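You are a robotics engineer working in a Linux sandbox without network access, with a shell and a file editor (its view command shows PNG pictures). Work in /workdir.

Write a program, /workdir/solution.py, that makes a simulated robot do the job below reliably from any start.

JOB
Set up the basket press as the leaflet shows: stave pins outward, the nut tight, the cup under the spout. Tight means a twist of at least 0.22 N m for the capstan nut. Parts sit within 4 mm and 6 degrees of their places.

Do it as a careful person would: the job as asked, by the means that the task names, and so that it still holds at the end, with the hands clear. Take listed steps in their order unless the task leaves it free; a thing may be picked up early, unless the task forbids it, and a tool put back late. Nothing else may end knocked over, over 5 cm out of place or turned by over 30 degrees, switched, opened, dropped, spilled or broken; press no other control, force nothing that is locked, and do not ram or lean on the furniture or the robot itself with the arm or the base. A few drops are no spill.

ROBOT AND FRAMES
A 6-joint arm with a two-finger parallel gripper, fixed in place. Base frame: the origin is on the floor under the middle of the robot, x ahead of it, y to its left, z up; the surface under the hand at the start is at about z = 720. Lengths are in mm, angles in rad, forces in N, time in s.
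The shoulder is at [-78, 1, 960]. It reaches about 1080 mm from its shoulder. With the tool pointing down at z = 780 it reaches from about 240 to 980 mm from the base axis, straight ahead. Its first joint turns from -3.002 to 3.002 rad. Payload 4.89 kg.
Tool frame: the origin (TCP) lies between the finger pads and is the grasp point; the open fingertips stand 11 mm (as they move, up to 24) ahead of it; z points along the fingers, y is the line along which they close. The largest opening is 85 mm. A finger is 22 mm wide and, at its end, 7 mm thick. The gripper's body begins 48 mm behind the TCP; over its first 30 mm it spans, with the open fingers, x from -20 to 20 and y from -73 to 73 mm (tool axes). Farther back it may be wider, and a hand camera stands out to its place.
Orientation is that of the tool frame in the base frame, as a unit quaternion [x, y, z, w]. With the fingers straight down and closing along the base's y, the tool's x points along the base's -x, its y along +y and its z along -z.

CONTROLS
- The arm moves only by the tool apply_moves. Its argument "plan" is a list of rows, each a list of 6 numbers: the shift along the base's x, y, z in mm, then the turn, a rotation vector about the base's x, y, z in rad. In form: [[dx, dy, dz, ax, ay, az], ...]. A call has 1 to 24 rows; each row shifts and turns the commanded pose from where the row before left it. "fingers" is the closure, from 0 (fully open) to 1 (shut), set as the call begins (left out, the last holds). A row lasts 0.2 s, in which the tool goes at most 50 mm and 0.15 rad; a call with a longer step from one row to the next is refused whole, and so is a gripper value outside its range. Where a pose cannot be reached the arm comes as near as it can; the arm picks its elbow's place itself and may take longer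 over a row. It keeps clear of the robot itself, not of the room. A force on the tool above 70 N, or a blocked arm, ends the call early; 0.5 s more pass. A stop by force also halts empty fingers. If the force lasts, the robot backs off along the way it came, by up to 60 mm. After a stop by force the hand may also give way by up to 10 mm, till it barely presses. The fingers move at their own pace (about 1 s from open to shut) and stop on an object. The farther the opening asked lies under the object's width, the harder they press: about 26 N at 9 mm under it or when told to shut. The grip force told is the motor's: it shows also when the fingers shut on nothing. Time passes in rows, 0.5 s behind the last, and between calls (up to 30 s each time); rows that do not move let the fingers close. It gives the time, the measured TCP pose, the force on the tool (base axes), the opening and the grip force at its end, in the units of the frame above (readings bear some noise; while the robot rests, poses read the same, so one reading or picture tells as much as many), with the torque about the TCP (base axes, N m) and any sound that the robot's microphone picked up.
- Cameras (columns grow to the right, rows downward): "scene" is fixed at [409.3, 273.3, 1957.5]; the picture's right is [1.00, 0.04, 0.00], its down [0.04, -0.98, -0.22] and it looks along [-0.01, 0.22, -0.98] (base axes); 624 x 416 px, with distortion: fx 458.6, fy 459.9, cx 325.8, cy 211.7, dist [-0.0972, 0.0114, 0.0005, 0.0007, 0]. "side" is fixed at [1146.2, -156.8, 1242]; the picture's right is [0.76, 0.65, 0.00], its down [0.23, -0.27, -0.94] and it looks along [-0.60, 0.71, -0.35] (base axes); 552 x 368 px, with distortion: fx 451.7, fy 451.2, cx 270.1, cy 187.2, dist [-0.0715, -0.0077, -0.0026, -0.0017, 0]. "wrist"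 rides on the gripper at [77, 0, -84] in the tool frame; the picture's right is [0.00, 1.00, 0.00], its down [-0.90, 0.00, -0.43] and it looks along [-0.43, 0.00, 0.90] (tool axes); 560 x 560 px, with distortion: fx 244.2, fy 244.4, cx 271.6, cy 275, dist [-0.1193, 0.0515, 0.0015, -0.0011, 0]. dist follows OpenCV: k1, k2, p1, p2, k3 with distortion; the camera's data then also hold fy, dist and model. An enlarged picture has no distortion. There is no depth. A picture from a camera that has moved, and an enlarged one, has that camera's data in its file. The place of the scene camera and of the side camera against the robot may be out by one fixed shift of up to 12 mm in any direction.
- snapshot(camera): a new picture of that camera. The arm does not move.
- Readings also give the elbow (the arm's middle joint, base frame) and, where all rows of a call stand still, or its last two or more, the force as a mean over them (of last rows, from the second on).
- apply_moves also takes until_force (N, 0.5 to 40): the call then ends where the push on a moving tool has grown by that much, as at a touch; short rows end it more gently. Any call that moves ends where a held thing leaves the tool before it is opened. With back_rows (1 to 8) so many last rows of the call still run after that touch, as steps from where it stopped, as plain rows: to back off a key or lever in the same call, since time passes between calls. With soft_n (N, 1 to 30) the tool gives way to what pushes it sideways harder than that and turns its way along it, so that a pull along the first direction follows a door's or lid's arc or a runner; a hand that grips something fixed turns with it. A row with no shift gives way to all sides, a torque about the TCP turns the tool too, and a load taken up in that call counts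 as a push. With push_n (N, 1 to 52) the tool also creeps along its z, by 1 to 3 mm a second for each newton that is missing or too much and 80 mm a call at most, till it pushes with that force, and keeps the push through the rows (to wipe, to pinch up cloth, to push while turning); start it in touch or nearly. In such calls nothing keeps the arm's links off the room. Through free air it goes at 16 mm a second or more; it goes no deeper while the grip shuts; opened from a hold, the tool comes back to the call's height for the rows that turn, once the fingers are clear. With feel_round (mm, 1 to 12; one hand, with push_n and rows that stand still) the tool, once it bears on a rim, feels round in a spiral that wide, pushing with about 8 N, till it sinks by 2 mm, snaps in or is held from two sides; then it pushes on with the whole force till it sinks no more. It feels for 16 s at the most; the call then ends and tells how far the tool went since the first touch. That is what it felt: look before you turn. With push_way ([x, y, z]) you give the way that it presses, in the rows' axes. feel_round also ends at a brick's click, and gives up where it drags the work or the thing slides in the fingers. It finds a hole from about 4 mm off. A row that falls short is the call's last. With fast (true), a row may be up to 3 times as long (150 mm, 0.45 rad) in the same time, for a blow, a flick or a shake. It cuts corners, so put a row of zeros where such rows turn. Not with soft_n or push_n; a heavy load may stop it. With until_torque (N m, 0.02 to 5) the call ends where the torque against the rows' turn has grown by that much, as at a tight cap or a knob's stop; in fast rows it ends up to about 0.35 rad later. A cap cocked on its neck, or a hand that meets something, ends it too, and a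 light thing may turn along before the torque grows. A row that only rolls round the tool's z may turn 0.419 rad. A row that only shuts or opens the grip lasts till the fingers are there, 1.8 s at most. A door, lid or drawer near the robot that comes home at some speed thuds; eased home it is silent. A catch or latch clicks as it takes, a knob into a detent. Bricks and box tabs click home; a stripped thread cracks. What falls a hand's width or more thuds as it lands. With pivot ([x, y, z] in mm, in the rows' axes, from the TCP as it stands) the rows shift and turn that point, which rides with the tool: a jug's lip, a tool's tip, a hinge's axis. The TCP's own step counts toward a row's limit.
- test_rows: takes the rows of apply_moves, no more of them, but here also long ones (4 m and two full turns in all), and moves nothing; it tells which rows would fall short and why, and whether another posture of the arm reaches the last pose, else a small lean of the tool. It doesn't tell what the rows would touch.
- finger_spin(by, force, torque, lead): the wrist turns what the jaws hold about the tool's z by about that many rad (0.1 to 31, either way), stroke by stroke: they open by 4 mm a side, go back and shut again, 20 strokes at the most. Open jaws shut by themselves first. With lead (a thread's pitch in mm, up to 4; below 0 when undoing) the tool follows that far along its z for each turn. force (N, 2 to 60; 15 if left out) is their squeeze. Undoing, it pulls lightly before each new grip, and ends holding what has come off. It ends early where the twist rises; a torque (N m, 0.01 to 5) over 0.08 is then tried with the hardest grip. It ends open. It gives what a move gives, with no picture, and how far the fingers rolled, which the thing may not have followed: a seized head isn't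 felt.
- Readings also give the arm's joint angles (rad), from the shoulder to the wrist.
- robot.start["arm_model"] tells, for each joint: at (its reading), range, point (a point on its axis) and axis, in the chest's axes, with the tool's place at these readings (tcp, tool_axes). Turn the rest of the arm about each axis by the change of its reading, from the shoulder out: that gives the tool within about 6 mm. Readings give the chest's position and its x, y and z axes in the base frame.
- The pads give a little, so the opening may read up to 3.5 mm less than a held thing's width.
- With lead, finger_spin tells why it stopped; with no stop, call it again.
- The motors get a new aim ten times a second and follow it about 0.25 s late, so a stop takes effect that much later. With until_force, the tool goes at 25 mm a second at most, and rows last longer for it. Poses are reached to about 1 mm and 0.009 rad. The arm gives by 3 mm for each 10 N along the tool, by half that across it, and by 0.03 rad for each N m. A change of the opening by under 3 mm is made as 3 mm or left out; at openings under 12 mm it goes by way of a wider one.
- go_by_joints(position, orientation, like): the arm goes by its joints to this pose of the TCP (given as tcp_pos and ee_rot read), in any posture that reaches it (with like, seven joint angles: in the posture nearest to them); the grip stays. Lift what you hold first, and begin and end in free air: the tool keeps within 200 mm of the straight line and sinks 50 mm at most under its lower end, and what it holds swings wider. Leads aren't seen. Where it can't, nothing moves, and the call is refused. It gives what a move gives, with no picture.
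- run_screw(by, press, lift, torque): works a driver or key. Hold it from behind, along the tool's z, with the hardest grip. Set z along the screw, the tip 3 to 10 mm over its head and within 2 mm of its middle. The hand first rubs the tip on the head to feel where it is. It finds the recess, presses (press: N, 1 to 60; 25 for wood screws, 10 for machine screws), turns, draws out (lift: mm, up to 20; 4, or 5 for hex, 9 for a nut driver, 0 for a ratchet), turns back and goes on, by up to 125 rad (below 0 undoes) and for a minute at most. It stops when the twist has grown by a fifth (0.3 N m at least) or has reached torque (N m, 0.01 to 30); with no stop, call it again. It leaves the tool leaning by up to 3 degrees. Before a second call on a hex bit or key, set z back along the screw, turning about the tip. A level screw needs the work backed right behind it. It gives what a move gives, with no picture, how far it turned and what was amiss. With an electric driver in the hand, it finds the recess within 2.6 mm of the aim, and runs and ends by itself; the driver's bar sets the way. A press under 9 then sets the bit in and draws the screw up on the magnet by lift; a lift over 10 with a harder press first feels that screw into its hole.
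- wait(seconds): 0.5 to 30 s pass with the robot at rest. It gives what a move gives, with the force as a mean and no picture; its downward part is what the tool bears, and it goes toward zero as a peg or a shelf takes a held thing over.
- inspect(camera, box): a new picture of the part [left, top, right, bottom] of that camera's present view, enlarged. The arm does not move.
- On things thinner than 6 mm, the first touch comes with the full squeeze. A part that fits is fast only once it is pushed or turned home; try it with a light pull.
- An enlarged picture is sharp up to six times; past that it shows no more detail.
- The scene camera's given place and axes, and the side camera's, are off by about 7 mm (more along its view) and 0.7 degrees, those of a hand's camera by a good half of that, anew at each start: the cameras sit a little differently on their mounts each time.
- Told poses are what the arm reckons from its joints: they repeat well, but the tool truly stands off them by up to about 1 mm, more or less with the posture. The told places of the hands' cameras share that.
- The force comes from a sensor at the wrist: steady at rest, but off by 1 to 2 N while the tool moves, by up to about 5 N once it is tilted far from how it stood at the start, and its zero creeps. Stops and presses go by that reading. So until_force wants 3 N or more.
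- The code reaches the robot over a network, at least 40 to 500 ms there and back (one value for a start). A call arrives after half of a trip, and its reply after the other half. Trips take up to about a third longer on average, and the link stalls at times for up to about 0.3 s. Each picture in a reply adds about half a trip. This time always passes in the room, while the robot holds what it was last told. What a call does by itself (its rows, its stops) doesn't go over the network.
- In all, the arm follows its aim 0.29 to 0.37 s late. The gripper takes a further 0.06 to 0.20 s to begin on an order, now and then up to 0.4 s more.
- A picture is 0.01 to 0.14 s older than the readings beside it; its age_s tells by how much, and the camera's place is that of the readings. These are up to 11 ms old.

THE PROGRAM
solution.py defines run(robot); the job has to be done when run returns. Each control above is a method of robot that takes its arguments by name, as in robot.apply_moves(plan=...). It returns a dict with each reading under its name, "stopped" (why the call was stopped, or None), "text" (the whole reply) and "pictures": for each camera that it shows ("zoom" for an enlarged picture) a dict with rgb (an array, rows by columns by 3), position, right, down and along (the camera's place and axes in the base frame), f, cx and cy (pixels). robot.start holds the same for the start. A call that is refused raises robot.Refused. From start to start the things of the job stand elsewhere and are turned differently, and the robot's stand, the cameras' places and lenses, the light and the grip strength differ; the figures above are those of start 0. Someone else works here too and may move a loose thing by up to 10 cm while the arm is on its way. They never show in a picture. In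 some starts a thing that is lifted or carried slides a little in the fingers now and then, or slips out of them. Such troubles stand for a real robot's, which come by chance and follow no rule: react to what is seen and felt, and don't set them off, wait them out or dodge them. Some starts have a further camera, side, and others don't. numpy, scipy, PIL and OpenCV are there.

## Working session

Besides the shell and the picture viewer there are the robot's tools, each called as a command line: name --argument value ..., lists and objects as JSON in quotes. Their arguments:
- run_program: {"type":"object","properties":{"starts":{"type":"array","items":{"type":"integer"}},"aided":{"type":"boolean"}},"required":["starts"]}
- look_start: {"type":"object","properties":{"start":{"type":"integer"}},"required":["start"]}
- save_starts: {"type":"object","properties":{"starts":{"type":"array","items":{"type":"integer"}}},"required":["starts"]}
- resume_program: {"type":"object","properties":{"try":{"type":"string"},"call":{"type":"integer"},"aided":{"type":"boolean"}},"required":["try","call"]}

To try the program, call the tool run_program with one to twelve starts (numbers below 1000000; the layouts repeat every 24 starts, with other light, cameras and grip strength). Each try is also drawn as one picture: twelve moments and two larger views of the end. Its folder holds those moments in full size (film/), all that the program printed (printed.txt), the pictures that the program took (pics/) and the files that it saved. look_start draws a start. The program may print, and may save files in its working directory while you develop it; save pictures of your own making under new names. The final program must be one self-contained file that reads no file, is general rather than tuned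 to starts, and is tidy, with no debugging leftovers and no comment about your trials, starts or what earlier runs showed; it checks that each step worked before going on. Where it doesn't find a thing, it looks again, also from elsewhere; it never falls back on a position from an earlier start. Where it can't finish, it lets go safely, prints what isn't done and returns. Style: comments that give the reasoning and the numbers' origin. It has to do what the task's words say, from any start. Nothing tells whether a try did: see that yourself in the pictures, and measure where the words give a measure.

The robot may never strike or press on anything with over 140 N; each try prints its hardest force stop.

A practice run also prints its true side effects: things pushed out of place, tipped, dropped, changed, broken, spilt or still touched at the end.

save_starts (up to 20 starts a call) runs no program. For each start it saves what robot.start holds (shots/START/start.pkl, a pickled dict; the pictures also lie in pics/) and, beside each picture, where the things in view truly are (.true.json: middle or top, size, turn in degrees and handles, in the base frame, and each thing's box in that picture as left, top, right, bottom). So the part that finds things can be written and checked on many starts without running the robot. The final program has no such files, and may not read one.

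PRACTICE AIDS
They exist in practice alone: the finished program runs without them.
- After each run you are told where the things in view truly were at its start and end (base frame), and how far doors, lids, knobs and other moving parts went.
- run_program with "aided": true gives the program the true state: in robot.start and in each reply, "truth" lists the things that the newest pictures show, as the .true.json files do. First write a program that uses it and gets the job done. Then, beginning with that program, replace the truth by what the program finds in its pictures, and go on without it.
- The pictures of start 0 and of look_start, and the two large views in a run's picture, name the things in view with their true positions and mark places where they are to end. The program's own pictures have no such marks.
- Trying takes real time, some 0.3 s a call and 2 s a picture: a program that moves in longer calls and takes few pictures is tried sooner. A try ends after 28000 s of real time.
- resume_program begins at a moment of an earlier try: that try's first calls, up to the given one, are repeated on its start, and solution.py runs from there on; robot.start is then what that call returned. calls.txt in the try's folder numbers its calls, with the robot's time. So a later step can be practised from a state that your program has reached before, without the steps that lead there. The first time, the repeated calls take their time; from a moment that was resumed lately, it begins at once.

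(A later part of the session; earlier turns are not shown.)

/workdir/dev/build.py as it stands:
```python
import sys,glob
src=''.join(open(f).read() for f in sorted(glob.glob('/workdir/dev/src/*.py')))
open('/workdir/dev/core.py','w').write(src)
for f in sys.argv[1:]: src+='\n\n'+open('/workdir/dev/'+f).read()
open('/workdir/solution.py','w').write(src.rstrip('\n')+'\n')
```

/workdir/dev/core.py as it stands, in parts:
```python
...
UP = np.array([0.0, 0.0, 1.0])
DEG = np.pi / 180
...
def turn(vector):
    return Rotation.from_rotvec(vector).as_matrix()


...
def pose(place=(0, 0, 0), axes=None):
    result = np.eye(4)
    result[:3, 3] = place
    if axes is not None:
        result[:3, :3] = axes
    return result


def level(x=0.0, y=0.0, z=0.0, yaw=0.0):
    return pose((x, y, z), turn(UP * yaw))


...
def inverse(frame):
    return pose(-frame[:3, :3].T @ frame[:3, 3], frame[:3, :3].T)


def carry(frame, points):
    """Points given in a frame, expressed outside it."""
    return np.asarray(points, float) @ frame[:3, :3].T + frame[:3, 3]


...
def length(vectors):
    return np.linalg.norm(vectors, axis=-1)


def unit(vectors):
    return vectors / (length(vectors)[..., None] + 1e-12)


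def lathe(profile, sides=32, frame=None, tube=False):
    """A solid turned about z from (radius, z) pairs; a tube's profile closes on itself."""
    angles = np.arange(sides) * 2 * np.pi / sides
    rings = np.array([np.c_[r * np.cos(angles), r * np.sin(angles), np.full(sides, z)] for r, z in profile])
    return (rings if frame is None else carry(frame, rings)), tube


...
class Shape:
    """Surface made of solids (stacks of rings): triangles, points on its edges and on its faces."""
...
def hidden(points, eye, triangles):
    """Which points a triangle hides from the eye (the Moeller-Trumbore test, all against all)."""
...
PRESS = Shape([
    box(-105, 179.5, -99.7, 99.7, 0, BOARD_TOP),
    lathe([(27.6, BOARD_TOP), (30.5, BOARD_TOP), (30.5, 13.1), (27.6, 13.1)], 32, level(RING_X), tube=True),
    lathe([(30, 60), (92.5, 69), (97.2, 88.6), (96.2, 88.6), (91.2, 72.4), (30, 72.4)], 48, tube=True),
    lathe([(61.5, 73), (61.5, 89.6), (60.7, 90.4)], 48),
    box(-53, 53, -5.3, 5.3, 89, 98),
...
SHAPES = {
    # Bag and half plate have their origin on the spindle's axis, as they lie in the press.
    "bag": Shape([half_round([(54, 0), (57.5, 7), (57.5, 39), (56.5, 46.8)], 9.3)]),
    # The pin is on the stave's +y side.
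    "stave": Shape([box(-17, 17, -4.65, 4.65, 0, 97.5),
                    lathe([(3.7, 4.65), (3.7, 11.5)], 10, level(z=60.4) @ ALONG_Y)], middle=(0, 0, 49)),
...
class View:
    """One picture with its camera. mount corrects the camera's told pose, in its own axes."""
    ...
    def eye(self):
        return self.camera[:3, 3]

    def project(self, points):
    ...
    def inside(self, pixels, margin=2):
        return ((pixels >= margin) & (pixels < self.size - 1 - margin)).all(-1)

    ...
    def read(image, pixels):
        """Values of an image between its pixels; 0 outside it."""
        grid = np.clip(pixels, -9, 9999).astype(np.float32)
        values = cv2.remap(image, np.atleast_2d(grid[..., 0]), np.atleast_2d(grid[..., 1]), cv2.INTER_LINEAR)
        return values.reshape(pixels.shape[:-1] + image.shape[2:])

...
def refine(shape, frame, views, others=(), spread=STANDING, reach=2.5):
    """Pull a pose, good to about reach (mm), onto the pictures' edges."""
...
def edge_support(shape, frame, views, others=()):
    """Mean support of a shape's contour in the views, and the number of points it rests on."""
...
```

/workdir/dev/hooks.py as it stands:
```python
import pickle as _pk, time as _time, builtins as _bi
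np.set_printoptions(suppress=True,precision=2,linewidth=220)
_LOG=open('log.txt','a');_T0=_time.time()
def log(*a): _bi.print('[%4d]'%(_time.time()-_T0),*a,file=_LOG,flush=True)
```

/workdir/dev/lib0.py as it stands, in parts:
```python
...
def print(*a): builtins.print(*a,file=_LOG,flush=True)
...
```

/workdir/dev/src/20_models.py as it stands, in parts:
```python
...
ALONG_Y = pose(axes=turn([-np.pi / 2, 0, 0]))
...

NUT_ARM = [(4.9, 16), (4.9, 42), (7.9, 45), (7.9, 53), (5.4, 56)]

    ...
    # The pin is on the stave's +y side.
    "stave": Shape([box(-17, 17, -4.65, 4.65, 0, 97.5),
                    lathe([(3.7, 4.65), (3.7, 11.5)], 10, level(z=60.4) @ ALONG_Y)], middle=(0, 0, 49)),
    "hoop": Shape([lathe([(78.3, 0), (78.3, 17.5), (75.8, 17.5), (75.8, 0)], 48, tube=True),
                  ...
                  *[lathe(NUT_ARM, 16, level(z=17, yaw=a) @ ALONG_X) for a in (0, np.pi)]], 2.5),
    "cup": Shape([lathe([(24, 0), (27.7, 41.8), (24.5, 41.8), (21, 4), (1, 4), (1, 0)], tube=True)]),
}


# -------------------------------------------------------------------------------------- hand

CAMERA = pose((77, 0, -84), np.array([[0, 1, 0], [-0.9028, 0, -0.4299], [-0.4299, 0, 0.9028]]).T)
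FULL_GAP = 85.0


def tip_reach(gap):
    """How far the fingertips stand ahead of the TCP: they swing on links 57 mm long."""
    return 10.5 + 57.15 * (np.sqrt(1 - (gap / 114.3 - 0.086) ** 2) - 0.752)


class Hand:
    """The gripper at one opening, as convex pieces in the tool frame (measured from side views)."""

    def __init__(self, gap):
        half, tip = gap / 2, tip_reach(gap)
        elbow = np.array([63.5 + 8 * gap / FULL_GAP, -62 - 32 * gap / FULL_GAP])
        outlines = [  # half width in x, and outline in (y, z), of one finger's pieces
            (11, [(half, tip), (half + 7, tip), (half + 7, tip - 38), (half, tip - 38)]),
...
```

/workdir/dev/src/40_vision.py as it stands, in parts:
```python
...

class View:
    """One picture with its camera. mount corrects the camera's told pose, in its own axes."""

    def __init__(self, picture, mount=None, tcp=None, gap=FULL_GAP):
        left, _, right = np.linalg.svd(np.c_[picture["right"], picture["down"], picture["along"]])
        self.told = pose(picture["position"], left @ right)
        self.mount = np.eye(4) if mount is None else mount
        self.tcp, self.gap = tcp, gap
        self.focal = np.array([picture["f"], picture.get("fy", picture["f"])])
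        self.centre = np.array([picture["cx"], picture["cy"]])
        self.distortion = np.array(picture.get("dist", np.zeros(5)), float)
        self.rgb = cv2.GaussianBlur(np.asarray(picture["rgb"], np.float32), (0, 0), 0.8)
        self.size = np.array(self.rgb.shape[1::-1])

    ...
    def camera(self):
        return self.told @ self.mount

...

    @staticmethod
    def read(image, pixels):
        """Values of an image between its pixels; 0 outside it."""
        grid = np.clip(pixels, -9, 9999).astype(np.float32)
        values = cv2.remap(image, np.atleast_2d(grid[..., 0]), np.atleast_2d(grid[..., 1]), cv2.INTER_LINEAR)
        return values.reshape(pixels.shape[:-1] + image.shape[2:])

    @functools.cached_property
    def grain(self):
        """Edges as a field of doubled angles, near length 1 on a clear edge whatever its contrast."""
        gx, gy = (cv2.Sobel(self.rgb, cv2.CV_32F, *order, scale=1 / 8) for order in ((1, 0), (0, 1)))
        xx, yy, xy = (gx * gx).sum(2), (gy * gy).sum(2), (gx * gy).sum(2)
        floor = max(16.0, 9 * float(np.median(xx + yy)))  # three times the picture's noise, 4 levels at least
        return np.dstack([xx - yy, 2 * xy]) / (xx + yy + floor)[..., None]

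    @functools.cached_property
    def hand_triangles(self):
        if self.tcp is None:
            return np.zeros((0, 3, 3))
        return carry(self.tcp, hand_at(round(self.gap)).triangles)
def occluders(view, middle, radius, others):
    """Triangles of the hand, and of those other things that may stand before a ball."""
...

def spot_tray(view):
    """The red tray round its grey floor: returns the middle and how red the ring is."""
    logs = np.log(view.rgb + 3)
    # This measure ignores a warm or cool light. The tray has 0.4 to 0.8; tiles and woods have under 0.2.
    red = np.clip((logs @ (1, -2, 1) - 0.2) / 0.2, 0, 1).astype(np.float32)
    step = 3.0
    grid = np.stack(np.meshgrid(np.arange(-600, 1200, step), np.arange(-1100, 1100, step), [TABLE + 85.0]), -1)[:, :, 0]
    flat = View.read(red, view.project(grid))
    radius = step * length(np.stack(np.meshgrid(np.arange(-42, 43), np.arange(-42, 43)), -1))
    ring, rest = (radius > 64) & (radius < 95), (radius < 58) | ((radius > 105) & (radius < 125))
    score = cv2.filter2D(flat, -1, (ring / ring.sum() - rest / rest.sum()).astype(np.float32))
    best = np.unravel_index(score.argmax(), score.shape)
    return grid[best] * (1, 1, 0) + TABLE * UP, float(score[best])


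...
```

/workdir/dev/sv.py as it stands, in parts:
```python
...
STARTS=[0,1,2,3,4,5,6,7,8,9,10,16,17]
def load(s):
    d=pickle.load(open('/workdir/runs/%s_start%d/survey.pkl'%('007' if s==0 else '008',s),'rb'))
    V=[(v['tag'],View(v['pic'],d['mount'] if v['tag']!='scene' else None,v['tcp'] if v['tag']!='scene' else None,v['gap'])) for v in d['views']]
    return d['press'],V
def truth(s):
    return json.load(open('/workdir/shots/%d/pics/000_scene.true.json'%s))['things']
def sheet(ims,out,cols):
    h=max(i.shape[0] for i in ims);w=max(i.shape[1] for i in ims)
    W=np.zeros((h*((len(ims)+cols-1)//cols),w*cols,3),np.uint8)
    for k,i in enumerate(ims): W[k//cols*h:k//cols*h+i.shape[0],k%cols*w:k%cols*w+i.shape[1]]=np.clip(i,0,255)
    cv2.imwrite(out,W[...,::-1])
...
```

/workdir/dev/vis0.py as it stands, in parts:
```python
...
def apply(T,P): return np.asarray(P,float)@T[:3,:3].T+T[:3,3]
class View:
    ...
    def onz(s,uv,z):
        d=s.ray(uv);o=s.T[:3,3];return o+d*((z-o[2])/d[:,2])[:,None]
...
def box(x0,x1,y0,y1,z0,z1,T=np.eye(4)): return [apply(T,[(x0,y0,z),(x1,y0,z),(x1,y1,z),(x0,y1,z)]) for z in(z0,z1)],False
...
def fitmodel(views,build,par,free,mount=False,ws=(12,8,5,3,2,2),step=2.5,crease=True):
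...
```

View /tmp/a.png

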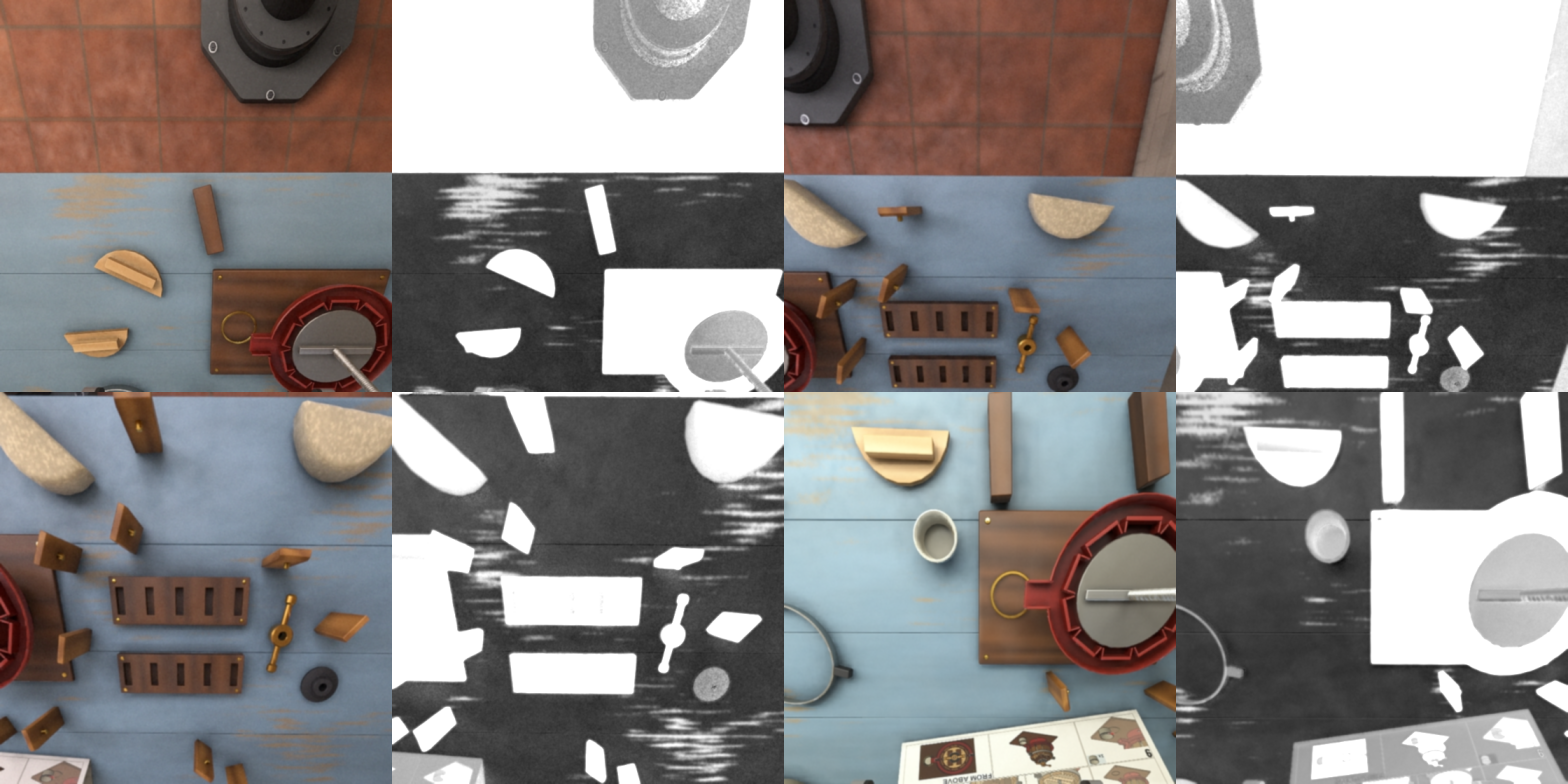

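```bash
cd /workdir/dev && cat > t4.py <<'EOF'
from sv import *
import time
from scipy import fft
class Plan:
    STEP=2.0
    def __init__(self,views,frame,bounds):
        x0,x1,y0,y1=bounds
        self.views,self.frame=views,frame
        self.grid=np.stack(np.meshgrid(np.arange(x0,x1,self.STEP),np.arange(y0,y1,self.STEP),[0.0]),-1)[:,:,0]
        self.size=[fft.next_fast_len(n+56,True) for n in self.grid.shape[:2]]
        self.cache={}
    def slice(self,z):
        if z not in self.cache:
            points=carry(self.frame,self.grid+UP*z);total=np.zeros(self.grid.shape,np.float32)
            for view in self.views:
                off=length(points[...,:2]-view.eye[:2])/(view.eye[2]-points[0,0,2])
                near=off<0.9
                if not near.any(): continue
                part=tuple(slice(np.flatnonzero(near.any(a))[0],np.flatnonzero(near.any(a))[-1]+1) for a in (1,0))
                pixels=view.project(points[part])
                flat=View.read(view.rgb,pixels)
                gx,gy=(cv2.Sobel(flat,cv2.CV_32F,*o,scale=1/8) for o in ((1,0),(0,1)))
                xx,yy,xy=(gx*gx).sum(2),(gy*gy).sum(2),(gx*gy).sum(2)
                weight=np.exp(-(off[part]/0.6)**2)*view.inside(pixels,4)
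                total[part]+=np.dstack([(xx-yy)/(xx+yy+40),2*xy/(xx+yy+40),np.ones_like(xx)])*weight[...,None]
            self.cache[z]=cv2.GaussianBlur(total[...,:2]/(total[...,2:]+0.2),(0,0),0.7)
        return self.cache[z]
    def scores(self,shape,rest,yaws):
        up=rest[2,:3]
        facing=shape.beside@up>0.05
        keep=((facing[:,0]!=facing[:,1])|(facing.all(1)&shape.crease))&(np.abs(shape.tangent@up)<0.7)
        keep[keep]=~hidden(shape.edge[keep]+0.15*shape.beside[keep].sum(1),up*3000+(1,2,0),shape.triangles)
        pts=carry(rest,shape.edge[keep]);tan=shape.tangent[keep]@rest[:3,:3].T
        zs=np.round(pts[:,2]/6)*6;ang=np.arctan2(tan[:,1],tan[:,0])+np.pi/2
        thin=slice(None,None,len(pts)//90+1);pts,zs,ang=pts[thin],zs[thin],ang[thin]
        H,W=self.grid.shape[:2];pad=56
        F={z:np.pad(self.slice(z),((pad,pad),(pad,pad),(0,0))).transpose(2,0,1).copy() for z in set(zs)}
        best=np.full((H,W),-1,np.float32);arg=np.zeros((H,W),np.float32)
        for yaw in yaws:
            cells=np.round(carry(level(yaw=yaw),pts)[:,:2]/self.STEP).astype(int)+pad
            s=np.zeros((H,W),np.float32)
            for (i,j),z,a in zip(cells,zs,2*(ang+yaw)):
                f=F[z][:,j:j+H,i:i+W];s+=np.float32(np.cos(a))*f[0];s+=np.float32(np.sin(a))*f[1]
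            s/=len(pts);m=s>best;best[m]=s[m];arg[m]=yaw
        return best,arg
YAWS=dict(stave=np.arange(0,180,10),bag=np.arange(0,360,6),plate=np.arange(0,360,5),block=np.arange(0,180,4),hoop=np.arange(0,180,5),disc=[0],cup=[0],nut=np.arange(0,180,5))
COUNT=dict(stave=10,bag=2,plate=2,block=2,hoop=1,disc=1,cup=1,nut=1)
if __name__=='__main__':
  out={}
  for s in map(int,sys.argv[1:]):
    P,V=load(s);V=[v for t,v in V if t=='survey'];t0=time.time();pl=Plan(V,P,(-680,660,-250,400));out[s]={}
    for kind in YAWS:
        sh=SHAPES[kind];rest=pose(-sh.middle*(1,1,0));b,a=pl.scores(sh,rest,np.array(YAWS[kind])*DEG);res=[]
        for k in range(COUNT[kind]+3):
            i=np.unravel_index(b.argmax(),b.shape);res.append((float(b[i]),P@level(*pl.grid[i],a[i])@rest));b[length(pl.grid-pl.grid[i])<25]=-1
        out[s][kind]=res
        print(s,kind,' '.join('%.2f'%r[0] for r in res[:COUNT[kind]]),'|',' '.join('%.2f'%r[0] for r in res[COUNT[kind]:]),'t%.1f'%(time.time()-t0))
  pickle.dump(out,open('/tmp/cand.pkl','wb'))
EOF
python3 t4.py 0 2 7 17
```

```text
0 stave 0.51 0.46 0.45 0.45 0.45 0.45 0.43 0.43 0.40 0.40 | 0.39 0.39 0.39 t1.0
0 bag 0.74 0.68 | 0.56 0.55 0.45 t2.3
0 plate 0.76 0.71 | 0.47 0.43 0.41 t3.9
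0 block 0.77 0.75 | 0.59 0.54 0.54 t4.5
0 hoop 0.71 | 0.46 0.39 0.29 t5.3
0 disc 0.64 | 0.35 0.34 0.27 t5.6
0 cup 0.58 | 0.28 0.27 0.24 t5.9
0 nut 0.57 | 0.23 0.22 0.21 t6.7
2 stave 0.48 0.46 0.44 0.42 0.42 0.42 0.41 0.41 0.40 0.40 | 0.39 0.39 0.39 t1.0
2 bag 0.76 0.66 | 0.51 0.46 0.44 t2.2
2 plate 0.72 0.71 | 0.39 0.38 0.36 t3.8
2 block 0.72 0.64 | 0.53 0.53 0.41 t4.4
2 hoop 0.61 | 0.36 0.29 0.28 t5.1
2 disc 0.60 | 0.34 0.31 0.24 t5.4
2 cup 0.57 | 0.27 0.26 0.23 t5.7
2 nut 0.52 | 0.18 0.18 0.18 t6.4
7 stave 0.48 0.48 0.44 0.43 0.42 0.42 0.42 0.42 0.41 0.41 | 0.41 0.40 0.40 t0.9
7 bag 0.77 0.75 | 0.64 0.44 0.44 t2.2
7 plate 0.75 0.69 | 0.41 0.41 0.38 t3.9
7 block 0.73 0.70 | 0.54 0.50 0.46 t4.5
7 hoop 0.70 | 0.39 0.35 0.31 t5.2
7 disc 0.49 | 0.35 0.33 0.25 t5.6
7 cup 0.59 | 0.31 0.28 0.26 t5.9
7 nut 0.54 | 0.21 0.20 0.19 t6.6
17 stave 0.48 0.45 0.45 0.44 0.44 0.44 0.43 0.43 0.42 0.42 | 0.41 0.40 0.40 t0.9
17 bag 0.74 0.73 | 0.56 0.52 0.44 t2.1
17 plate 0.75 0.68 | 0.43 0.41 0.40 t3.5
17 block 0.76 0.71 | 0.53 0.46 0.45 t4.0
17 hoop 0.57 | 0.38 0.35 0.27 t4.7
17 disc 0.61 | 0.42 0.35 0.28 t5.0
17 cup 0.66 | 0.30 0.28 0.27 t5.3
17 nut 0.47 | 0.22 0.18 0.17 t6.0
```

```bash
cd /workdir/dev && python3 t4.py 0 1 2 3 4 5 6 7 8 9 10 16 17 | grep -v stave | awk '{k=$2; n=(k=="bag"||k=="plate"||k=="block")?4:3; if($n-$(n+2)<0.1) print}' ; cat > t5.py <<'EOF'
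from sv import *
C=pickle.load(open('/tmp/cand.pkl','rb'))
COUNT=dict(stave=10,bag=2,plate=2,block=2,hoop=1,disc=1,cup=1,nut=1)
def near(V,p,n=4): return sorted([v for v in V if v.inside(v.project(p),15)],key=lambda v:length(v.eye[:2]-p[:2]))[:n]
GT={};S={k:[] for k in COUNT};S['rack']=[];S['board']=[];S['table']=[]
for s in STARTS:
    P,V=load(s);V=[v for t,v in V if t=='survey'];things=[]
    for t in truth(s):
        if 'stave' in t['name']: things.append(('stave',level(*t['centre'][:2],720,t['yaw']*DEG)@level(0,-3.75)))
    for k in COUNT:
        if k!='stave': things+=[(k,r[1]) for r in C[s][k][:COUNT[k]]]
    oth=[(SHAPES[k],T) for k,T in things]+[(PRESS,P)]
    for v in V:
        px=v.project(carry(P,np.mgrid[-680:660:15,-230:400:15,0:1].reshape(3,-1).T));L=np.log(View.read(v.rgb,px[v.inside(px)])+4);b=L[:,2]-L[:,0]
        v.ref=np.median(L[b>np.percentile(b,55)],0)
    row=[];GT[s]=[]
    for i,(k,T) in enumerate(things):
        sh=SHAPES[k];vs=near(V,carry(T,sh.middle));o=oth[:i]+oth[i+1:]
        T2=refine(sh,T,vs,o,reach=3);GT[s].append((k,T2))
        row.append('%s%.2f/%.1f'%(k[:2],edge_support(sh,T2,vs,o)[0],length(T2[:2,3]-T[:2,3])))
        for v in vs:
            e=carry(inverse(T2),v.eye);m=(unit(e-sh.face)*sh.normal).sum(1)>.3;m[m]=~hidden(sh.face[m]+.2*sh.normal[m],e,sh.triangles)
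            px=v.project(carry(T2,sh.face[m]));px=px[v.inside(px)][::3]
            S[k].append(np.log(View.read(v.rgb,px)+4)-v.ref)
    for k,g in (('rack',np.mgrid[-370:-190:6,60:110:6,18:19]),('board',np.mgrid[125:175:6,-90:90:6,12:13])):
        g=carry(P,g.reshape(3,-1).T)
        for v in near(V,g.mean(0)):
            px=v.project(g);S[k].append(np.log(View.read(v.rgb,px[v.inside(px)])+4)-v.ref)
    print(s,' '.join(row))
pickle.dump(GT,open('gt.pkl','wb'))
for k,a in S.items():
    if a:
        a=np.concatenate(a);f=np.c_[a[:,0]-a[:,2],a[:,0]-2*a[:,1]+a[:,2],a[:,1]]
        print(k,*[np.percentile(f[:,j],[5,25,50,75,95]) for j in range(3)])
EOF
python3 t5.py
```

```text
1 block 0.74 0.70 | 0.61 0.49 0.43 t4.4
8 bag 0.74 0.65 | 0.59 0.47 0.45 t2.3
9 block 0.75 0.70 | 0.60 0.51 0.46 t4.3
10 bag 0.75 0.73 | 0.63 0.56 0.44 t1.8
16 block 0.67 0.63 | 0.58 0.50 0.43 t4.1
0 st0.75/0.8 st0.76/1.1 st0.76/1.4 st0.77/1.1 st0.76/1.1 st0.79/1.3 st0.63/0.6 st0.72/1.0 st0.66/1.5 st0.61/1.1 ba0.76/2.0 ba0.80/1.7 pl0.80/1.3 pl0.78/0.3 bl0.83/0.9 bl0.79/1.2 ho0.72/0.9 di0.71/0.8 cu0.74/1.2 nu0.73/0.8
1 st0.72/0.8 st0.71/0.3 st0.70/1.7 st0.74/1.1 st0.68/0.7 st0.72/0.7 st0.70/0.4 st0.70/0.6 st0.68/0.7 st0.73/1.6 ba0.76/1.9 ba0.68/1.0 pl0.80/0.2 pl0.75/0.9 bl0.79/0.7 bl0.74/0.5 ho0.69/3.2 di0.66/0.5 cu0.67/0.9 nu0.71/1.0
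2 st0.66/1.4 st0.75/1.5 st0.70/1.2 st0.69/0.9 st0.61/1.2 st0.61/1.1 st0.73/0.7 st0.76/1.4 st0.75/1.6 st0.81/1.5 ba0.68/0.9 ba0.76/1.3 pl0.76/0.9 pl0.77/0.7 bl0.82/0.7 bl0.75/1.4 ho0.63/2.1 di0.70/0.3 cu0.73/1.0 nu0.68/1.2
3 st0.79/0.7 st0.75/0.9 st0.71/0.3 st0.65/0.2 st0.78/0.8 st0.72/0.8 st0.69/0.1 st0.69/0.2 st0.77/0.7 st0.74/1.1 ba0.76/1.2 ba0.75/0.1 pl0.80/0.9 pl0.75/2.3 bl0.75/0.9 bl0.81/0.6 ho0.71/2.4 di0.75/0.3 cu0.69/0.5 nu0.70/1.3
4 st0.69/1.3 st0.81/0.6 st0.75/1.1 st0.76/1.4 st0.70/0.7 st0.70/1.1 st0.73/0.6 st0.78/1.1 st0.76/0.3 st0.72/0.9 ba0.77/0.4 ba0.82/2.3 pl0.81/0.9 pl0.79/1.4 bl0.77/0.4 bl0.81/1.0 ho0.72/1.5 di0.72/0.6 cu0.69/0.3 nu0.72/0.9
5 st0.78/2.0 st0.75/1.2 st0.79/0.6 st0.78/2.1 st0.74/2.1 st0.74/2.3 st0.68/1.8 st0.73/1.7 st0.70/1.5 st0.73/1.5 ba0.76/1.3 ba0.82/0.2 pl0.80/1.7 pl0.74/1.8 bl0.81/0.8 bl0.82/0.8 ho0.75/1.8 di0.71/0.7 cu0.73/0.7 nu0.70/0.6
6 st0.61/0.9 st0.62/2.0 st0.67/1.0 st0.75/1.5 st0.66/0.7 st0.73/1.6 st0.76/1.3 st0.66/0.7 st0.61/1.6 st0.64/2.0 ba0.72/0.3 ba0.68/2.9 pl0.75/1.5 pl0.77/0.9 bl0.77/1.5 bl0.68/0.7 ho0.64/1.5 di0.74/0.4 cu0.70/1.1 nu0.68/0.7
7 st0.71/0.2 st0.63/0.7 st0.73/0.7 st0.72/0.8 st0.74/0.3 st0.77/0.5 st0.66/0.4 st0.74/0.5 st0.69/0.8 st0.75/0.6 ba0.82/2.5 ba0.73/1.1 pl0.74/0.5 pl0.80/0.6 bl0.83/1.3 bl0.81/0.6 ho0.71/1.5 di0.72/0.7 cu0.67/0.3 nu0.70/0.7
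8 st0.72/0.4 st0.77/0.5 st0.68/0.2 st0.79/0.5 st0.79/0.5 st0.75/1.3 st0.72/0.4 st0.70/0.1 st0.84/0.8 st0.78/0.8 ba0.85/0.7 ba0.80/1.4 pl0.82/0.7 pl0.85/0.6 bl0.85/1.1 bl0.82/1.4 ho0.79/1.2 di0.79/1.3 cu0.72/0.9 nu0.75/0.9
9 st0.70/0.5 st0.69/1.3 st0.74/1.1 st0.70/0.9 st0.77/0.8 st0.65/0.9 st0.78/0.8 st0.68/0.2 st0.69/0.4 st0.70/0.4 ba0.87/1.6 ba0.72/2.4 pl0.81/0.5 pl0.72/1.8 bl0.76/0.2 bl0.76/1.1 ho0.59/1.0 di0.71/0.8 cu0.72/1.1 nu0.69/0.6
10 st0.74/0.8 st0.75/0.2 st0.75/0.4 st0.68/0.4 st0.81/0.4 st0.78/0.7 st0.70/0.2 st0.67/1.1 st0.76/0.1 st0.71/0.4 ba0.85/1.1 ba0.79/1.1 pl0.75/1.2 pl0.83/1.1 bl0.79/0.7 bl0.81/0.8 ho0.64/1.1 di0.70/0.9 cu0.64/0.4 nu0.73/1.4
16 st0.71/0.5 st0.71/0.3 st0.73/0.8 st0.73/0.9 st0.73/0.7 st0.80/0.6 st0.70/0.5 st0.64/0.7 st0.70/0.1 st0.74/1.0 ba0.79/1.3 ba0.69/2.6 pl0.80/0.6 pl0.78/0.3 bl0.79/1.7 bl0.68/0.3 ho0.72/1.9 di0.63/0.6 cu0.73/1.0 nu0.67/1.1
17 st0.83/0.4 st0.66/0.8 st0.75/1.4 st0.72/0.6 st0.81/1.0 st0.74/0.2 st0.74/1.4 st0.74/1.5 st0.74/1.3 st0.77/1.0 ba0.78/2.0 ba0.80/0.9 pl0.78/0.3 pl0.78/0.9 bl0.83/1.0 bl0.84/0.9 ho0.75/3.0 di0.76/0.7 cu0.72/0.3 nu0.70/1.1
stave [0.55 0.97 1.12 1.22 1.33] [-0.21 -0.13 -0.07  0.01  0.08] [-1.04 -0.77 -0.54 -0.34 -0.08]
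bag [0.37 0.51 0.54 0.56 0.6 ] [-0.08 -0.07 -0.06 -0.04  0.  ] [-0.35  0.16  0.3   0.4   0.5 ]
plate [0.51 0.66 0.73 0.8  0.88] [-0.12 -0.09 -0.06 -0.04  0.  ] [-0.44 -0.05  0.11  0.21  0.33]
block [0.3  0.57 0.69 0.78 0.89] [0.09 0.12 0.14 0.15 0.18] [-1.29 -0.73 -0.51 -0.35 -0.12]
hoop [-0.01  0.02  0.08  0.19  0.26] [-0.03 -0.01  0.01  0.04  0.09] [-1.03 -0.67 -0.54 -0.37 -0.05]
disc [0.11 0.22 0.25 0.27 0.31] [0.03 0.07 0.09 0.11 0.13] [-1.32 -1.01 -0.87 -0.73 -0.47]
cup [0.12 0.33 0.38 0.41 0.45] [-0.03 -0.01  0.    0.02  0.05] [-0.62 -0.35 -0.17  0.05  0.32]
nut [0.44 0.87 1.16 1.38 1.63] [-0.54 -0.4  -0.3  -0.17 -0.02] [-1.13 -0.61 -0.44 -0.27  0.1 ]
rack [0.64 0.73 0.79 0.86 0.97] [0.08 0.12 0.14 0.16 0.19] [-1.38 -0.83 -0.65 -0.56 -0.45]
board [0.55 0.71 0.79 0.87 1.07] [-0.21  0.12  0.14  0.16  0.19] [-0.84 -0.71 -0.6  -0.41 -0.11]
```

```bash
cd /workdir/dev && cat > t6.py <<'EOF'
from sv import *
ims=[]
for s in (2,9):
    P,V=load(s);ims+=[cv2.resize(v.rgb,None,fx=1.3,fy=1.3) for t,v in V if t=='wide']
sheet(ims,'/tmp/a.png',2)
EOF
python3 t6.py
```

```text
(no output)
```

View /tmp/a.png

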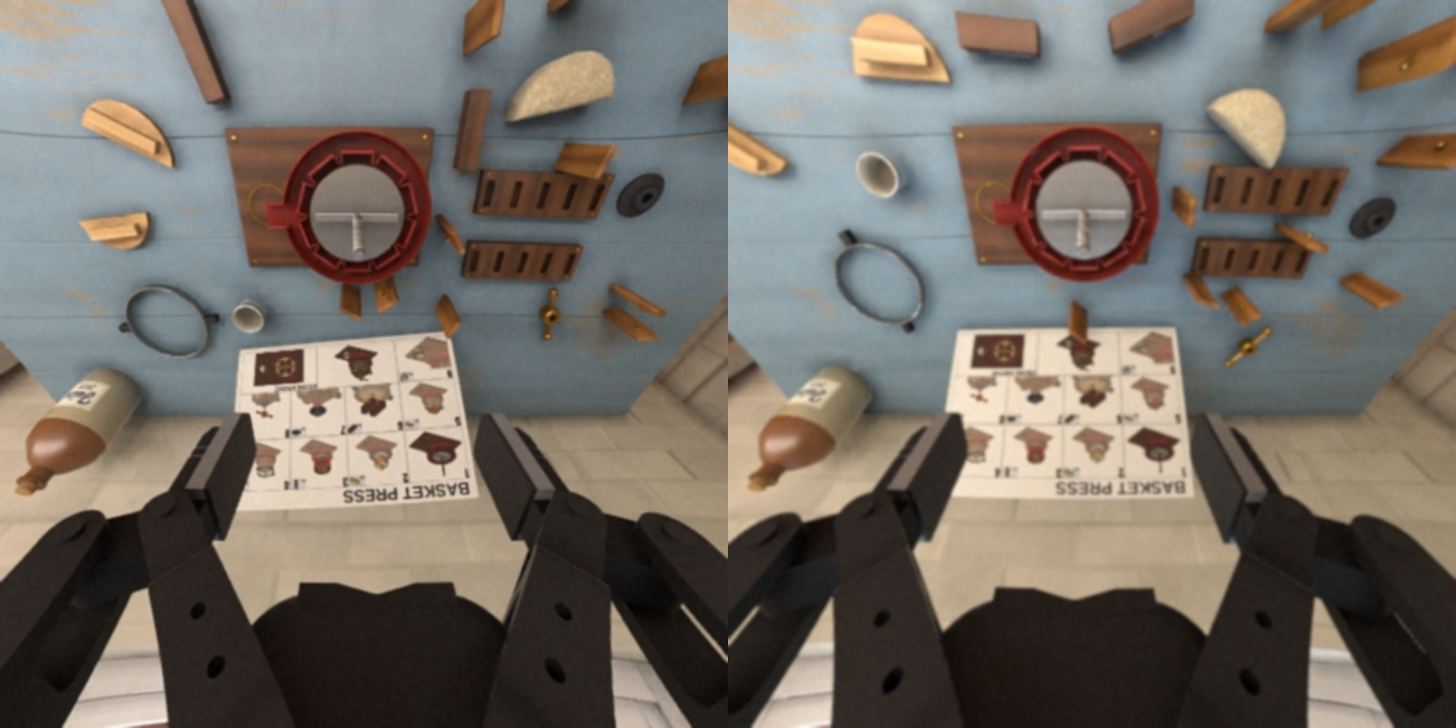

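```bash
cd /workdir/dev && cat > m6.py <<'EOF'
import vis0 as Z, pickle, numpy as np, sv, core
from scipy.spatial.transform import Rotation as Rot
for s,(c0,c1,c2,c3),jug,wall in ((2,((239,351),(447,331),(479,497),(225,510)),((22,490),(115,410)),((140,416),(632,414))),(9,((957-728,329),(1175-728,327),(1194-728,495),(935-728,497)),((752-728,487),(843-728,408)),((868-728,416),(1362-728,413)))):
    d=pickle.load(open('/workdir/runs/008_start%d/survey.pkl'%s,'rb'));P=d['press'];M=d['mount']
    Z.View.mount=np.r_[M[:3,3],Rot.from_matrix(M[:3,:3]).as_rotvec()]
    W=[Z.View(v['pic']) for v in d['views'] if v['tag']=='wide'][0];V=[Z.View(v['pic']) for v in d['views'] if v['tag']=='survey']
    Pi=np.linalg.inv(P)
    a,b=Z.apply(Pi,W.onz(np.array([c0,c1])/1.3,720));print('bottom',a,b,np.linalg.norm(a-b))
    for z in (800,820,840,860,880,900):
        t=Z.apply(Pi,W.onz(np.array([c2])/1.3,z))[0];u=(a-b)/np.linalg.norm(a-b);print(z,t,'along',(t-b)@u,'len',np.linalg.norm(t-b))
    print('wall',Z.apply(Pi,W.onz(np.array(wall)/1.3,720)),'jug base',Z.apply(Pi,W.onz(np.array([jug[1]])/1.3,740)),[Z.apply(Pi,W.onz(np.array([jug[0]])/1.3,z))[0] for z in (950,1000,1050)])
    def build(p): return [Z.box(p['x0'],p['x1'],p['y0'],p['y1'],0,p['h']),Z.box(p['x0'],p['x1'],p['y2'],p['y3'],0,p['h'])],P
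    Z.fitmodel([V[i] for i in (2,3,4,7,8,9)],build,dict(x0=-375,x1=-185,y0=-52,y1=12,y2=57,y3=120,h=18),['x0','x1','y0','y1','y2','y3','h'],ws=(8,5,3,2,2))
EOF
python3 m6.py
```

```text
bottom [240.6  284.43  -0.  ] [-180.14  235.56   -0.  ] 423.5627828049776
800 [-351.01  736.58   80.  ] along -111.92698481421141 len 535.3752447394015
820 [-334.77  698.47  100.  ] along -100.19185949041932 len 498.1945107015666
840 [-318.53  660.35  120.  ] along -88.45673416662721 len 462.60374520917304
860 [-302.29  622.23  140.  ] along -76.7216088428352 len 428.9988536638704
880 [-286.05  584.12  160.  ] along -64.9864835190431 len 397.88333036614813
900 [-269.81  546.    180.  ] along -53.25135819525101 len 369.88594119887955
wall [[ 547.72  489.42   -0.  ]
 [-724.76  486.98   -0.  ]] jug base [[582.56 446.33  20.  ]] [array([622.47, 434.39, 230.  ]), array([516.14, 341.91, 280.  ]), array([409.82, 249.44, 330.  ])]
{'x0': -377.83, 'x1': -182.01, 'y0': -51.0, 'y1': 10.54, 'y2': 54.13, 'y3': 122.51, 'h': 18.91} med px 0.27
bottom [251.68 233.27   0.  ] [-175.32  228.61    0.  ] 427.0181460062836
800 [-301.2   717.61   80.  ] along -120.53692047244874 len 511.2473960643533
820 [-287.56  680.36  100.  ] along -107.3083531131513 len 476.10799967612564
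840 [-273.93  643.1   120.  ] along -94.0797857538539 len 442.64150973147594
860 [-260.29  605.85  140.  ] along -80.85121839455645 len 411.2565334774117
880 [-246.65  568.59  160.  ] along -67.62265103525888 len 382.46583890210763
900 [-233.02  531.34  180.  ] along -54.39408367596158 len 356.89781581717114
wall [[ 558.47  495.96    0.  ]
 [-707.17  478.92    0.  ]] jug base [[590.33 445.66  20.  ]] [array([628.14, 436.29, 230.  ]), array([518.62, 343.49, 280.  ]), array([409.1 , 250.68, 330.  ])]
{'x0': -377.86, 'x1': -182.08, 'y0': -51.36, 'y1': 10.05, 'y2': 53.76, 'y3': 115.18, 'h': 18.32} med px 0.24
```

```bash
cd /workdir/dev
python3 - <<'EOF'
import re
p='/workdir/dev/src/20_models.py';s=open(p).read()
old=s[s.index('    "cup": Shape('):s.index('# -------------------------------------------------------------------------------------- hand')]
new='''    "cup": Shape([lathe([(24, 0), (27.7, 41.8), (24.5, 41.8), (21, 4), (1, 4), (1, 0)], tube=True)]),
    # These two are only kept clear of. The leaflet leans back by 27 degrees.
    "rack": Shape([box(-98, 98, -30.7, 30.7, 0, 18.5)], 5.0),
    "leaflet": Shape([box(-212, 212, 0, 1, 0, 300, pose(axes=turn([-27 * DEG, 0, 0])))], 8.0),
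}
PIN = Shape([lathe(PIN_PROFILE, 10, PIN_FRAME)], 1.5)
COUNTS = {"leaflet": 1, "rack": 2, "hoop": 1, "plate": 2, "bag": 2, "block": 2, "disc": 1, "cup": 1, "nut": 1, "stave": 10}

# Colours as log(R / B) and log(R B / G G), less the table's own, which cancels the camera's cast:
# the middle of each kind's range in these two measures, then half the range's width.
TINTS = {"stave": (1.12, -0.07, 0.30, 0.15), "bag": (0.53, -0.06, 0.14, 0.08), "plate": (0.73, -0.06, 0.20, 0.09),
         "block": (0.69, 0.14, 0.28, 0.08), "rack": (0.79, 0.14, 0.25, 0.08), "hoop": (0.13, 0.01, 0.17, 0.10),
         "disc": (0.24, 0.08, 0.14, 0.10), "cup": (0.36, 0.0, 0.15, 0.08), "nut": (1.15, -0.32, 0.55, 0.22),
         "leaflet": (0.36, 0.03, 0.15, 0.10), "table": (0.0, 0.0, 0.10, 0.08)}

# The bench that the press is screwed to, in the press frame: least and greatest x, then y.
# Walls rise behind it and at its -x end, and the corner at the other end is kept for a jug.
BENCH = (-700.0, 700.0, -235.0, 480.0)
JUG_CORNER = (510.0, 330.0, 260.0)  # x and y beyond which, and z under which, the hand doesn't go


'''
s=s.replace(old,new)
s=s.replace('''    "stave": Shape([box(-17, 17, -4.65, 4.65, 0, 97.5),
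                    lathe([(3.7, 4.65), (3.7, 11.5)], 10, level(z=60.4) @ ALONG_Y)], middle=(0, 0, 49)),''','''    "stave": Shape([box(-17, 17, -4.65, 4.65, 0, 97.5), lathe(PIN_PROFILE, 10, PIN_FRAME)], middle=(0, 0, 49)),''')
s=s.replace('''NUT_ARM = [''','''PIN_PROFILE, PIN_FRAME = [(3.7, 4.65), (3.7, 11.5)], level(z=60.4) @ ALONG_Y
NUT_ARM = [''')
open(p,'w').write(s)
p='/workdir/dev/src/40_vision.py';s=open(p).read()
s=s.replace('''    """One picture with its camera. mount corrects the camera's told pose, in its own axes."""

    def __init__(self, picture, mount=None, tcp=None, gap=FULL_GAP):''','''    """One picture with its camera. mount corrects the camera's told pose, in its own axes;
    blue is the table's colour as this camera sees it."""

    def __init__(self, picture, mount=None, tcp=None, gap=FULL_GAP, blue=(0, 0)):''')
s=s.replace("self.tcp, self.gap = tcp, gap\n","self.tcp, self.gap, self.blue = tcp, gap, blue\n")
s=s.replace('''    @functools.cached_property
    def hand_triangles(self):''','''    def hue(self, pixels):
        """The two colour measures of TINTS at these pixels."""
        return np.log(View.read(self.rgb, pixels) + 4) @ np.float32([[1, 1], [0, -2], [-1, 1]]) - np.float32(self.blue)

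    @functools.cached_property
    def hand_triangles(self):''')
s=s.replace('''def spot_tray(view):''','''def tint_match(hue, kind):
    """Near 1 for colours within a kind's range, near 0 well outside it."""
    middle, width = np.float32(TINTS[kind]).reshape(2, 2)
    return 1 / (1 + (((hue - middle) / width) ** 2).sum(-1) ** 3)


def tint_support(kind, shape, frame, views, others=()):
    """How much of a shape's visible surface has the colour of that kind."""
    values = [np.zeros(1)]
    thin = slice(None, None, len(shape.face) // 300 + 1)
    for view in views:
        eye = carry(inverse(frame), view.eye)
        points = (shape.face + 0.2 * shape.normal)[thin][(unit(eye - shape.face) * shape.normal).sum(1)[thin] > 0.2]
        points = carry(frame, points[~hidden(points, eye, shape.triangles)])
        points = points[view.inside(view.project(points))]
        points = points[~hidden(points, view.eye, occluders(view, carry(frame, shape.middle), shape.radius, others))]
        if len(points):
            values.append(tint_match(view.hue(view.project(points)), kind))
    return np.concatenate(values).mean()


def spot_tray(view):''')
open(p,'w').write(s)
EOF
cat > src/45_find.py <<'EOF'
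class TopView:
    """Several views laid on one level grid. Only at its true height does an edge fall on the same
    cells in all of them, so a shape is sought by its upper edges, each in the slice of its height."""

    STEP = 2.0

    def __init__(self, views, frame, bounds):
        self.views, self.frame = views, frame
        xs, ys = np.arange(*bounds[:2], self.STEP), np.arange(*bounds[2:], self.STEP)
        self.grid = np.stack(np.meshgrid(xs, ys, [0.0]), -1)[:, :, 0]
        self.slices = {}

    def _slice(self, z):
        """Edge directions at a height, and each view's share in them with its colours there."""
        if z not in self.slices:
            points = carry(self.frame, self.grid + UP * z)
            edges, shares, layers = np.zeros(points.shape[:2] + (2,), np.float32), np.full(points.shape[:2], 0.2), []
            for view in self.views:
                slant = length(points[..., :2] - view.eye[:2]) / (view.eye[2] - points[0, 0, 2])
                if (slant < 0.9).any():
                    part = tuple(slice(k.min(), k.max() + 1) for k in np.nonzero(slant < 0.9))
                    pixels = view.project(points[part])
                    share = np.float32(np.exp(-(slant[part] / 0.6) ** 2) * view.inside(pixels, 4))
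                    edges[part] += edge_field(View.read(view.rgb, pixels), 40.0) * share[..., None]
                    shares[part] += share
                    layers.append((part, share, view.hue(pixels).astype(np.float16)))
            self.slices[z] = cv2.GaussianBlur(edges / np.float32(shares)[..., None], (0, 0), 0.7), shares, layers
        return self.slices[z]

    def tint(self, kind, z):
        _, shares, layers = self._slice(z)
        total = np.zeros(shares.shape, np.float32)
        for part, share, hue in layers:
            total[part] += share * tint_match(np.float32(hue), kind)
        return total / np.float32(shares)

    def _gather(self, images, points, factors):
        """Sum over the points of images[height], shifted by each point's place and weighted."""
        total = np.zeros(self.grid.shape[:2], np.float32)
        rows, columns = total.shape
        for (x, y, z), factor in zip(points, np.float32(factors)):
            i, j = round(y / self.STEP), round(x / self.STEP)
            if abs(i) < rows and abs(j) < columns:
                for image, weight in zip(images[height_of(z)], factor):
                    total[max(0, -i):rows - max(0, i), max(0, -j):columns - max(0, j)] += (
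                        weight * image[max(0, i):rows + min(0, i), max(0, j):columns + min(0, j)])
        return total / len(points)

    def candidates(self, kind, rest, yaws, count):
        """The likeliest poses of a kind that lies in a resting pose, best first."""
        shape, up = SHAPES[kind], rest[2, :3]
        facing = shape.beside @ up > 0.05
        keep = ((facing[:, 0] != facing[:, 1]) | (facing.all(1) & shape.crease)) & (np.abs(shape.tangent @ up) < 0.7)
        keep &= carry(rest, shape.edge)[:, 2] < 110  # higher edges leave the pictures
        keep[keep] = ~hidden(shape.edge[keep] + 0.15 * shape.beside[keep].sum(1), 3000 * up + 1, shape.triangles)
        keep = np.flatnonzero(keep)[::keep.sum() // 90 + 1]
        edges, tangents = carry(rest, shape.edge[keep]), shape.tangent[keep] @ rest[:3, :3].T
        across = np.arctan2(tangents[:, 0], -tangents[:, 1])
        # Whatever lies on the surface, or within it, shows the kind's colour from all sides.
        inner = carry(rest, shape.face - 1.0 * shape.normal)
        inner = inner[inner[:, 2] < 110]
        inner = inner[np.argsort(-inner[:, 2])[:max(30, len(inner) // 3)]]
        inner = inner[::len(inner) // 30 + 1]
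        fields = {z: self._slice(z)[0].transpose(2, 0, 1).copy() for z in set(map(height_of, edges[:, 2]))}
        tints = {z: [self.tint(kind, z)] for z in set(map(height_of, inner[:, 2]))}
        best, best_yaw = np.zeros((2,) + self.grid.shape[:2], np.float32)
        for yaw in yaws:
            doubled = np.c_[np.cos(2 * (across + yaw)), np.sin(2 * (across + yaw))]
            score = self._gather(fields, carry(level(yaw=yaw), edges), doubled)
            score *= self._gather(tints, carry(level(yaw=yaw), inner), np.ones((len(inner), 1))) + 0.1
            best_yaw[score > best] = yaw
            best = np.maximum(best, score)
        found = []
        for _ in range(count):
            cell = np.unravel_index(best.argmax(), best.shape)
            found.append((float(best[cell]), self.frame @ level(*self.grid[cell], best_yaw[cell]) @ rest))
            best[length(self.grid - self.grid[cell]) < 22] = 0
        return found


def height_of(z):
    return 6 * round(z / 6)


EOF
python3 - <<'EOF'
p='/workdir/dev/src/40_vision.py';s=open(p).read()
old=s[s.index('    @functools.cached_property\n    def grain'):s.index('    def hue(')]
s=s.replace(old,'''    @functools.cached_property
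    def grain(self):
        return edge_field(self.rgb)

''')
s=s.replace('''class View:
''','''def edge_field(rgb, floor=None):
    """Edges as a field of doubled angles, near length 1 on a clear edge whatever its contrast."""
    gx, gy = (cv2.Sobel(rgb, cv2.CV_32F, *order, scale=1 / 8) for order in ((1, 0), (0, 1)))
    xx, yy, xy = (gx * gx).sum(2), (gy * gy).sum(2), (gx * gy).sum(2)
    floor = floor or max(16.0, 9 * float(np.median(xx + yy)))  # three times the noise, 4 levels at least
    return np.dstack([xx - yy, 2 * xy]) / (xx + yy + floor)[..., None]


class View:
''',1)
open(p,'w').write(s)
EOF
python3 build.py hooks.py e4.py; cat > t7.py <<'EOF'
from sv import *
import time
GT=pickle.load(open('gt.pkl','rb'))
YAWS=dict(stave=np.arange(0,180,10),bag=np.arange(0,360,6),plate=np.arange(0,360,5),block=np.arange(0,180,4),hoop=np.arange(0,180,5),disc=[0],cup=[0],nut=np.arange(0,180,5),rack=[0],leaflet=np.arange(-14,14.1,1))
for s in map(int,sys.argv[1:]):
    P,V=load(s);V=[v for t,v in V if t=='survey'];t0=time.time()
    g=carry(P,np.mgrid[-680:660:15,-230:400:15,0:1].reshape(3,-1).T)
    h=np.concatenate([v.hue(v.project(g)[v.inside(v.project(g))]) for v in V]);blue=np.median(h[h[:,0]<np.median(h[:,0])*0+np.percentile(h[:,0],60)],0)
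    for v in V:v.blue=blue
    tv=TopView(V,P,(-680,660,-250,400));print(s,blue)
    for kind in COUNTS:
        sh=SHAPES[kind];rest=pose(-sh.middle*(1,1,0));c=tv.candidates(kind,rest,np.array(YAWS[kind])*DEG,COUNTS[kind]+3)
        gt=[carry(T,sh.middle) for k,T in GT[s] if k==kind]
        print('  ',kind,' '.join('%.2f%s'%(sc,'' if not gt or min(length(carry(T,sh.middle)-p) for p in gt)<6 else 'x') for sc,T in c),'t%.1f'%(time.time()-t0), carry(inverse(P),c[0][1][:3,3]) if not gt else '')
EOF
python3 t7.py 0 2 7 17
```

```text
0 [-0.23 -0.11]
   leaflet 0.39 0.36 0.33 0.33 t2.8 [ 96.84 221.83   0.  ]
   rack 0.59 0.56 0.43 0.39 0.38 t3.2 [-280.  -20.    0.]
   hoop 0.63 0.40x 0.31x 0.23x t4.4 
   plate 0.69 0.66 0.37x 0.35x 0.33x t7.0 Traceback (most recent call last):
  File "/workdir/dev/t7.py", line 12, in <module>
    sh=SHAPES[kind];rest=pose(-sh.middle*(1,1,0));c=tv.candidates(kind,rest,np.array(YAWS[kind])*DEG,COUNTS[kind]+3)
                                                    ~~~~~~~~~~~~~^^^^^^^^^^^^^^^^^^^^^^^^^^^^^^^^^^^^^^^^^^^^^^^^^^^
  File "/workdir/dev/core.py", line 755, in candidates
    score = self._gather(fields, carry(level(yaw=yaw), edges), doubled)
  File "/workdir/dev/core.py", line 730, in _gather
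    for image, weight in zip(images[height_of(z)], factor):
                             ~~~~~~^^^^^^^^^^^^^^
KeyError: 42
```

```bash
cd /workdir/dev && python3 - <<'EOF'
p='/workdir/dev/src/45_find.py';s=open(p).read()
s=s.replace("images[height_of(z)]","images[round(z)]")
s=s.replace('''        fields = {z: self._slice(z)[0].transpose(2, 0, 1).copy() for z in set(map(height_of, edges[:, 2]))}
        tints = {z: [self.tint(kind, z)] for z in set(map(height_of, inner[:, 2]))}
''','''        for points in (edges, inner):
            points[:, 2] = 6 * np.round(points[:, 2] / 6)  # a slice for each 6 mm of height
        fields = {round(z): self._slice(z)[0].transpose(2, 0, 1).copy() for z in set(edges[:, 2])}
        tints = {round(z): [self.tint(kind, z)] for z in set(inner[:, 2])}
''')
s=s[:s.index('def height_of')]
open(p,'w').write(s)
EOF
python3 build.py hooks.py e4.py; /usr/bin/time -v python3 t7.py 0 2 7 17 2>&1 | grep -v "^\s[A-LN-Z]\|Major\|Minor"
```

```text
bash: line 67: /usr/bin/time: No such file or directory
```

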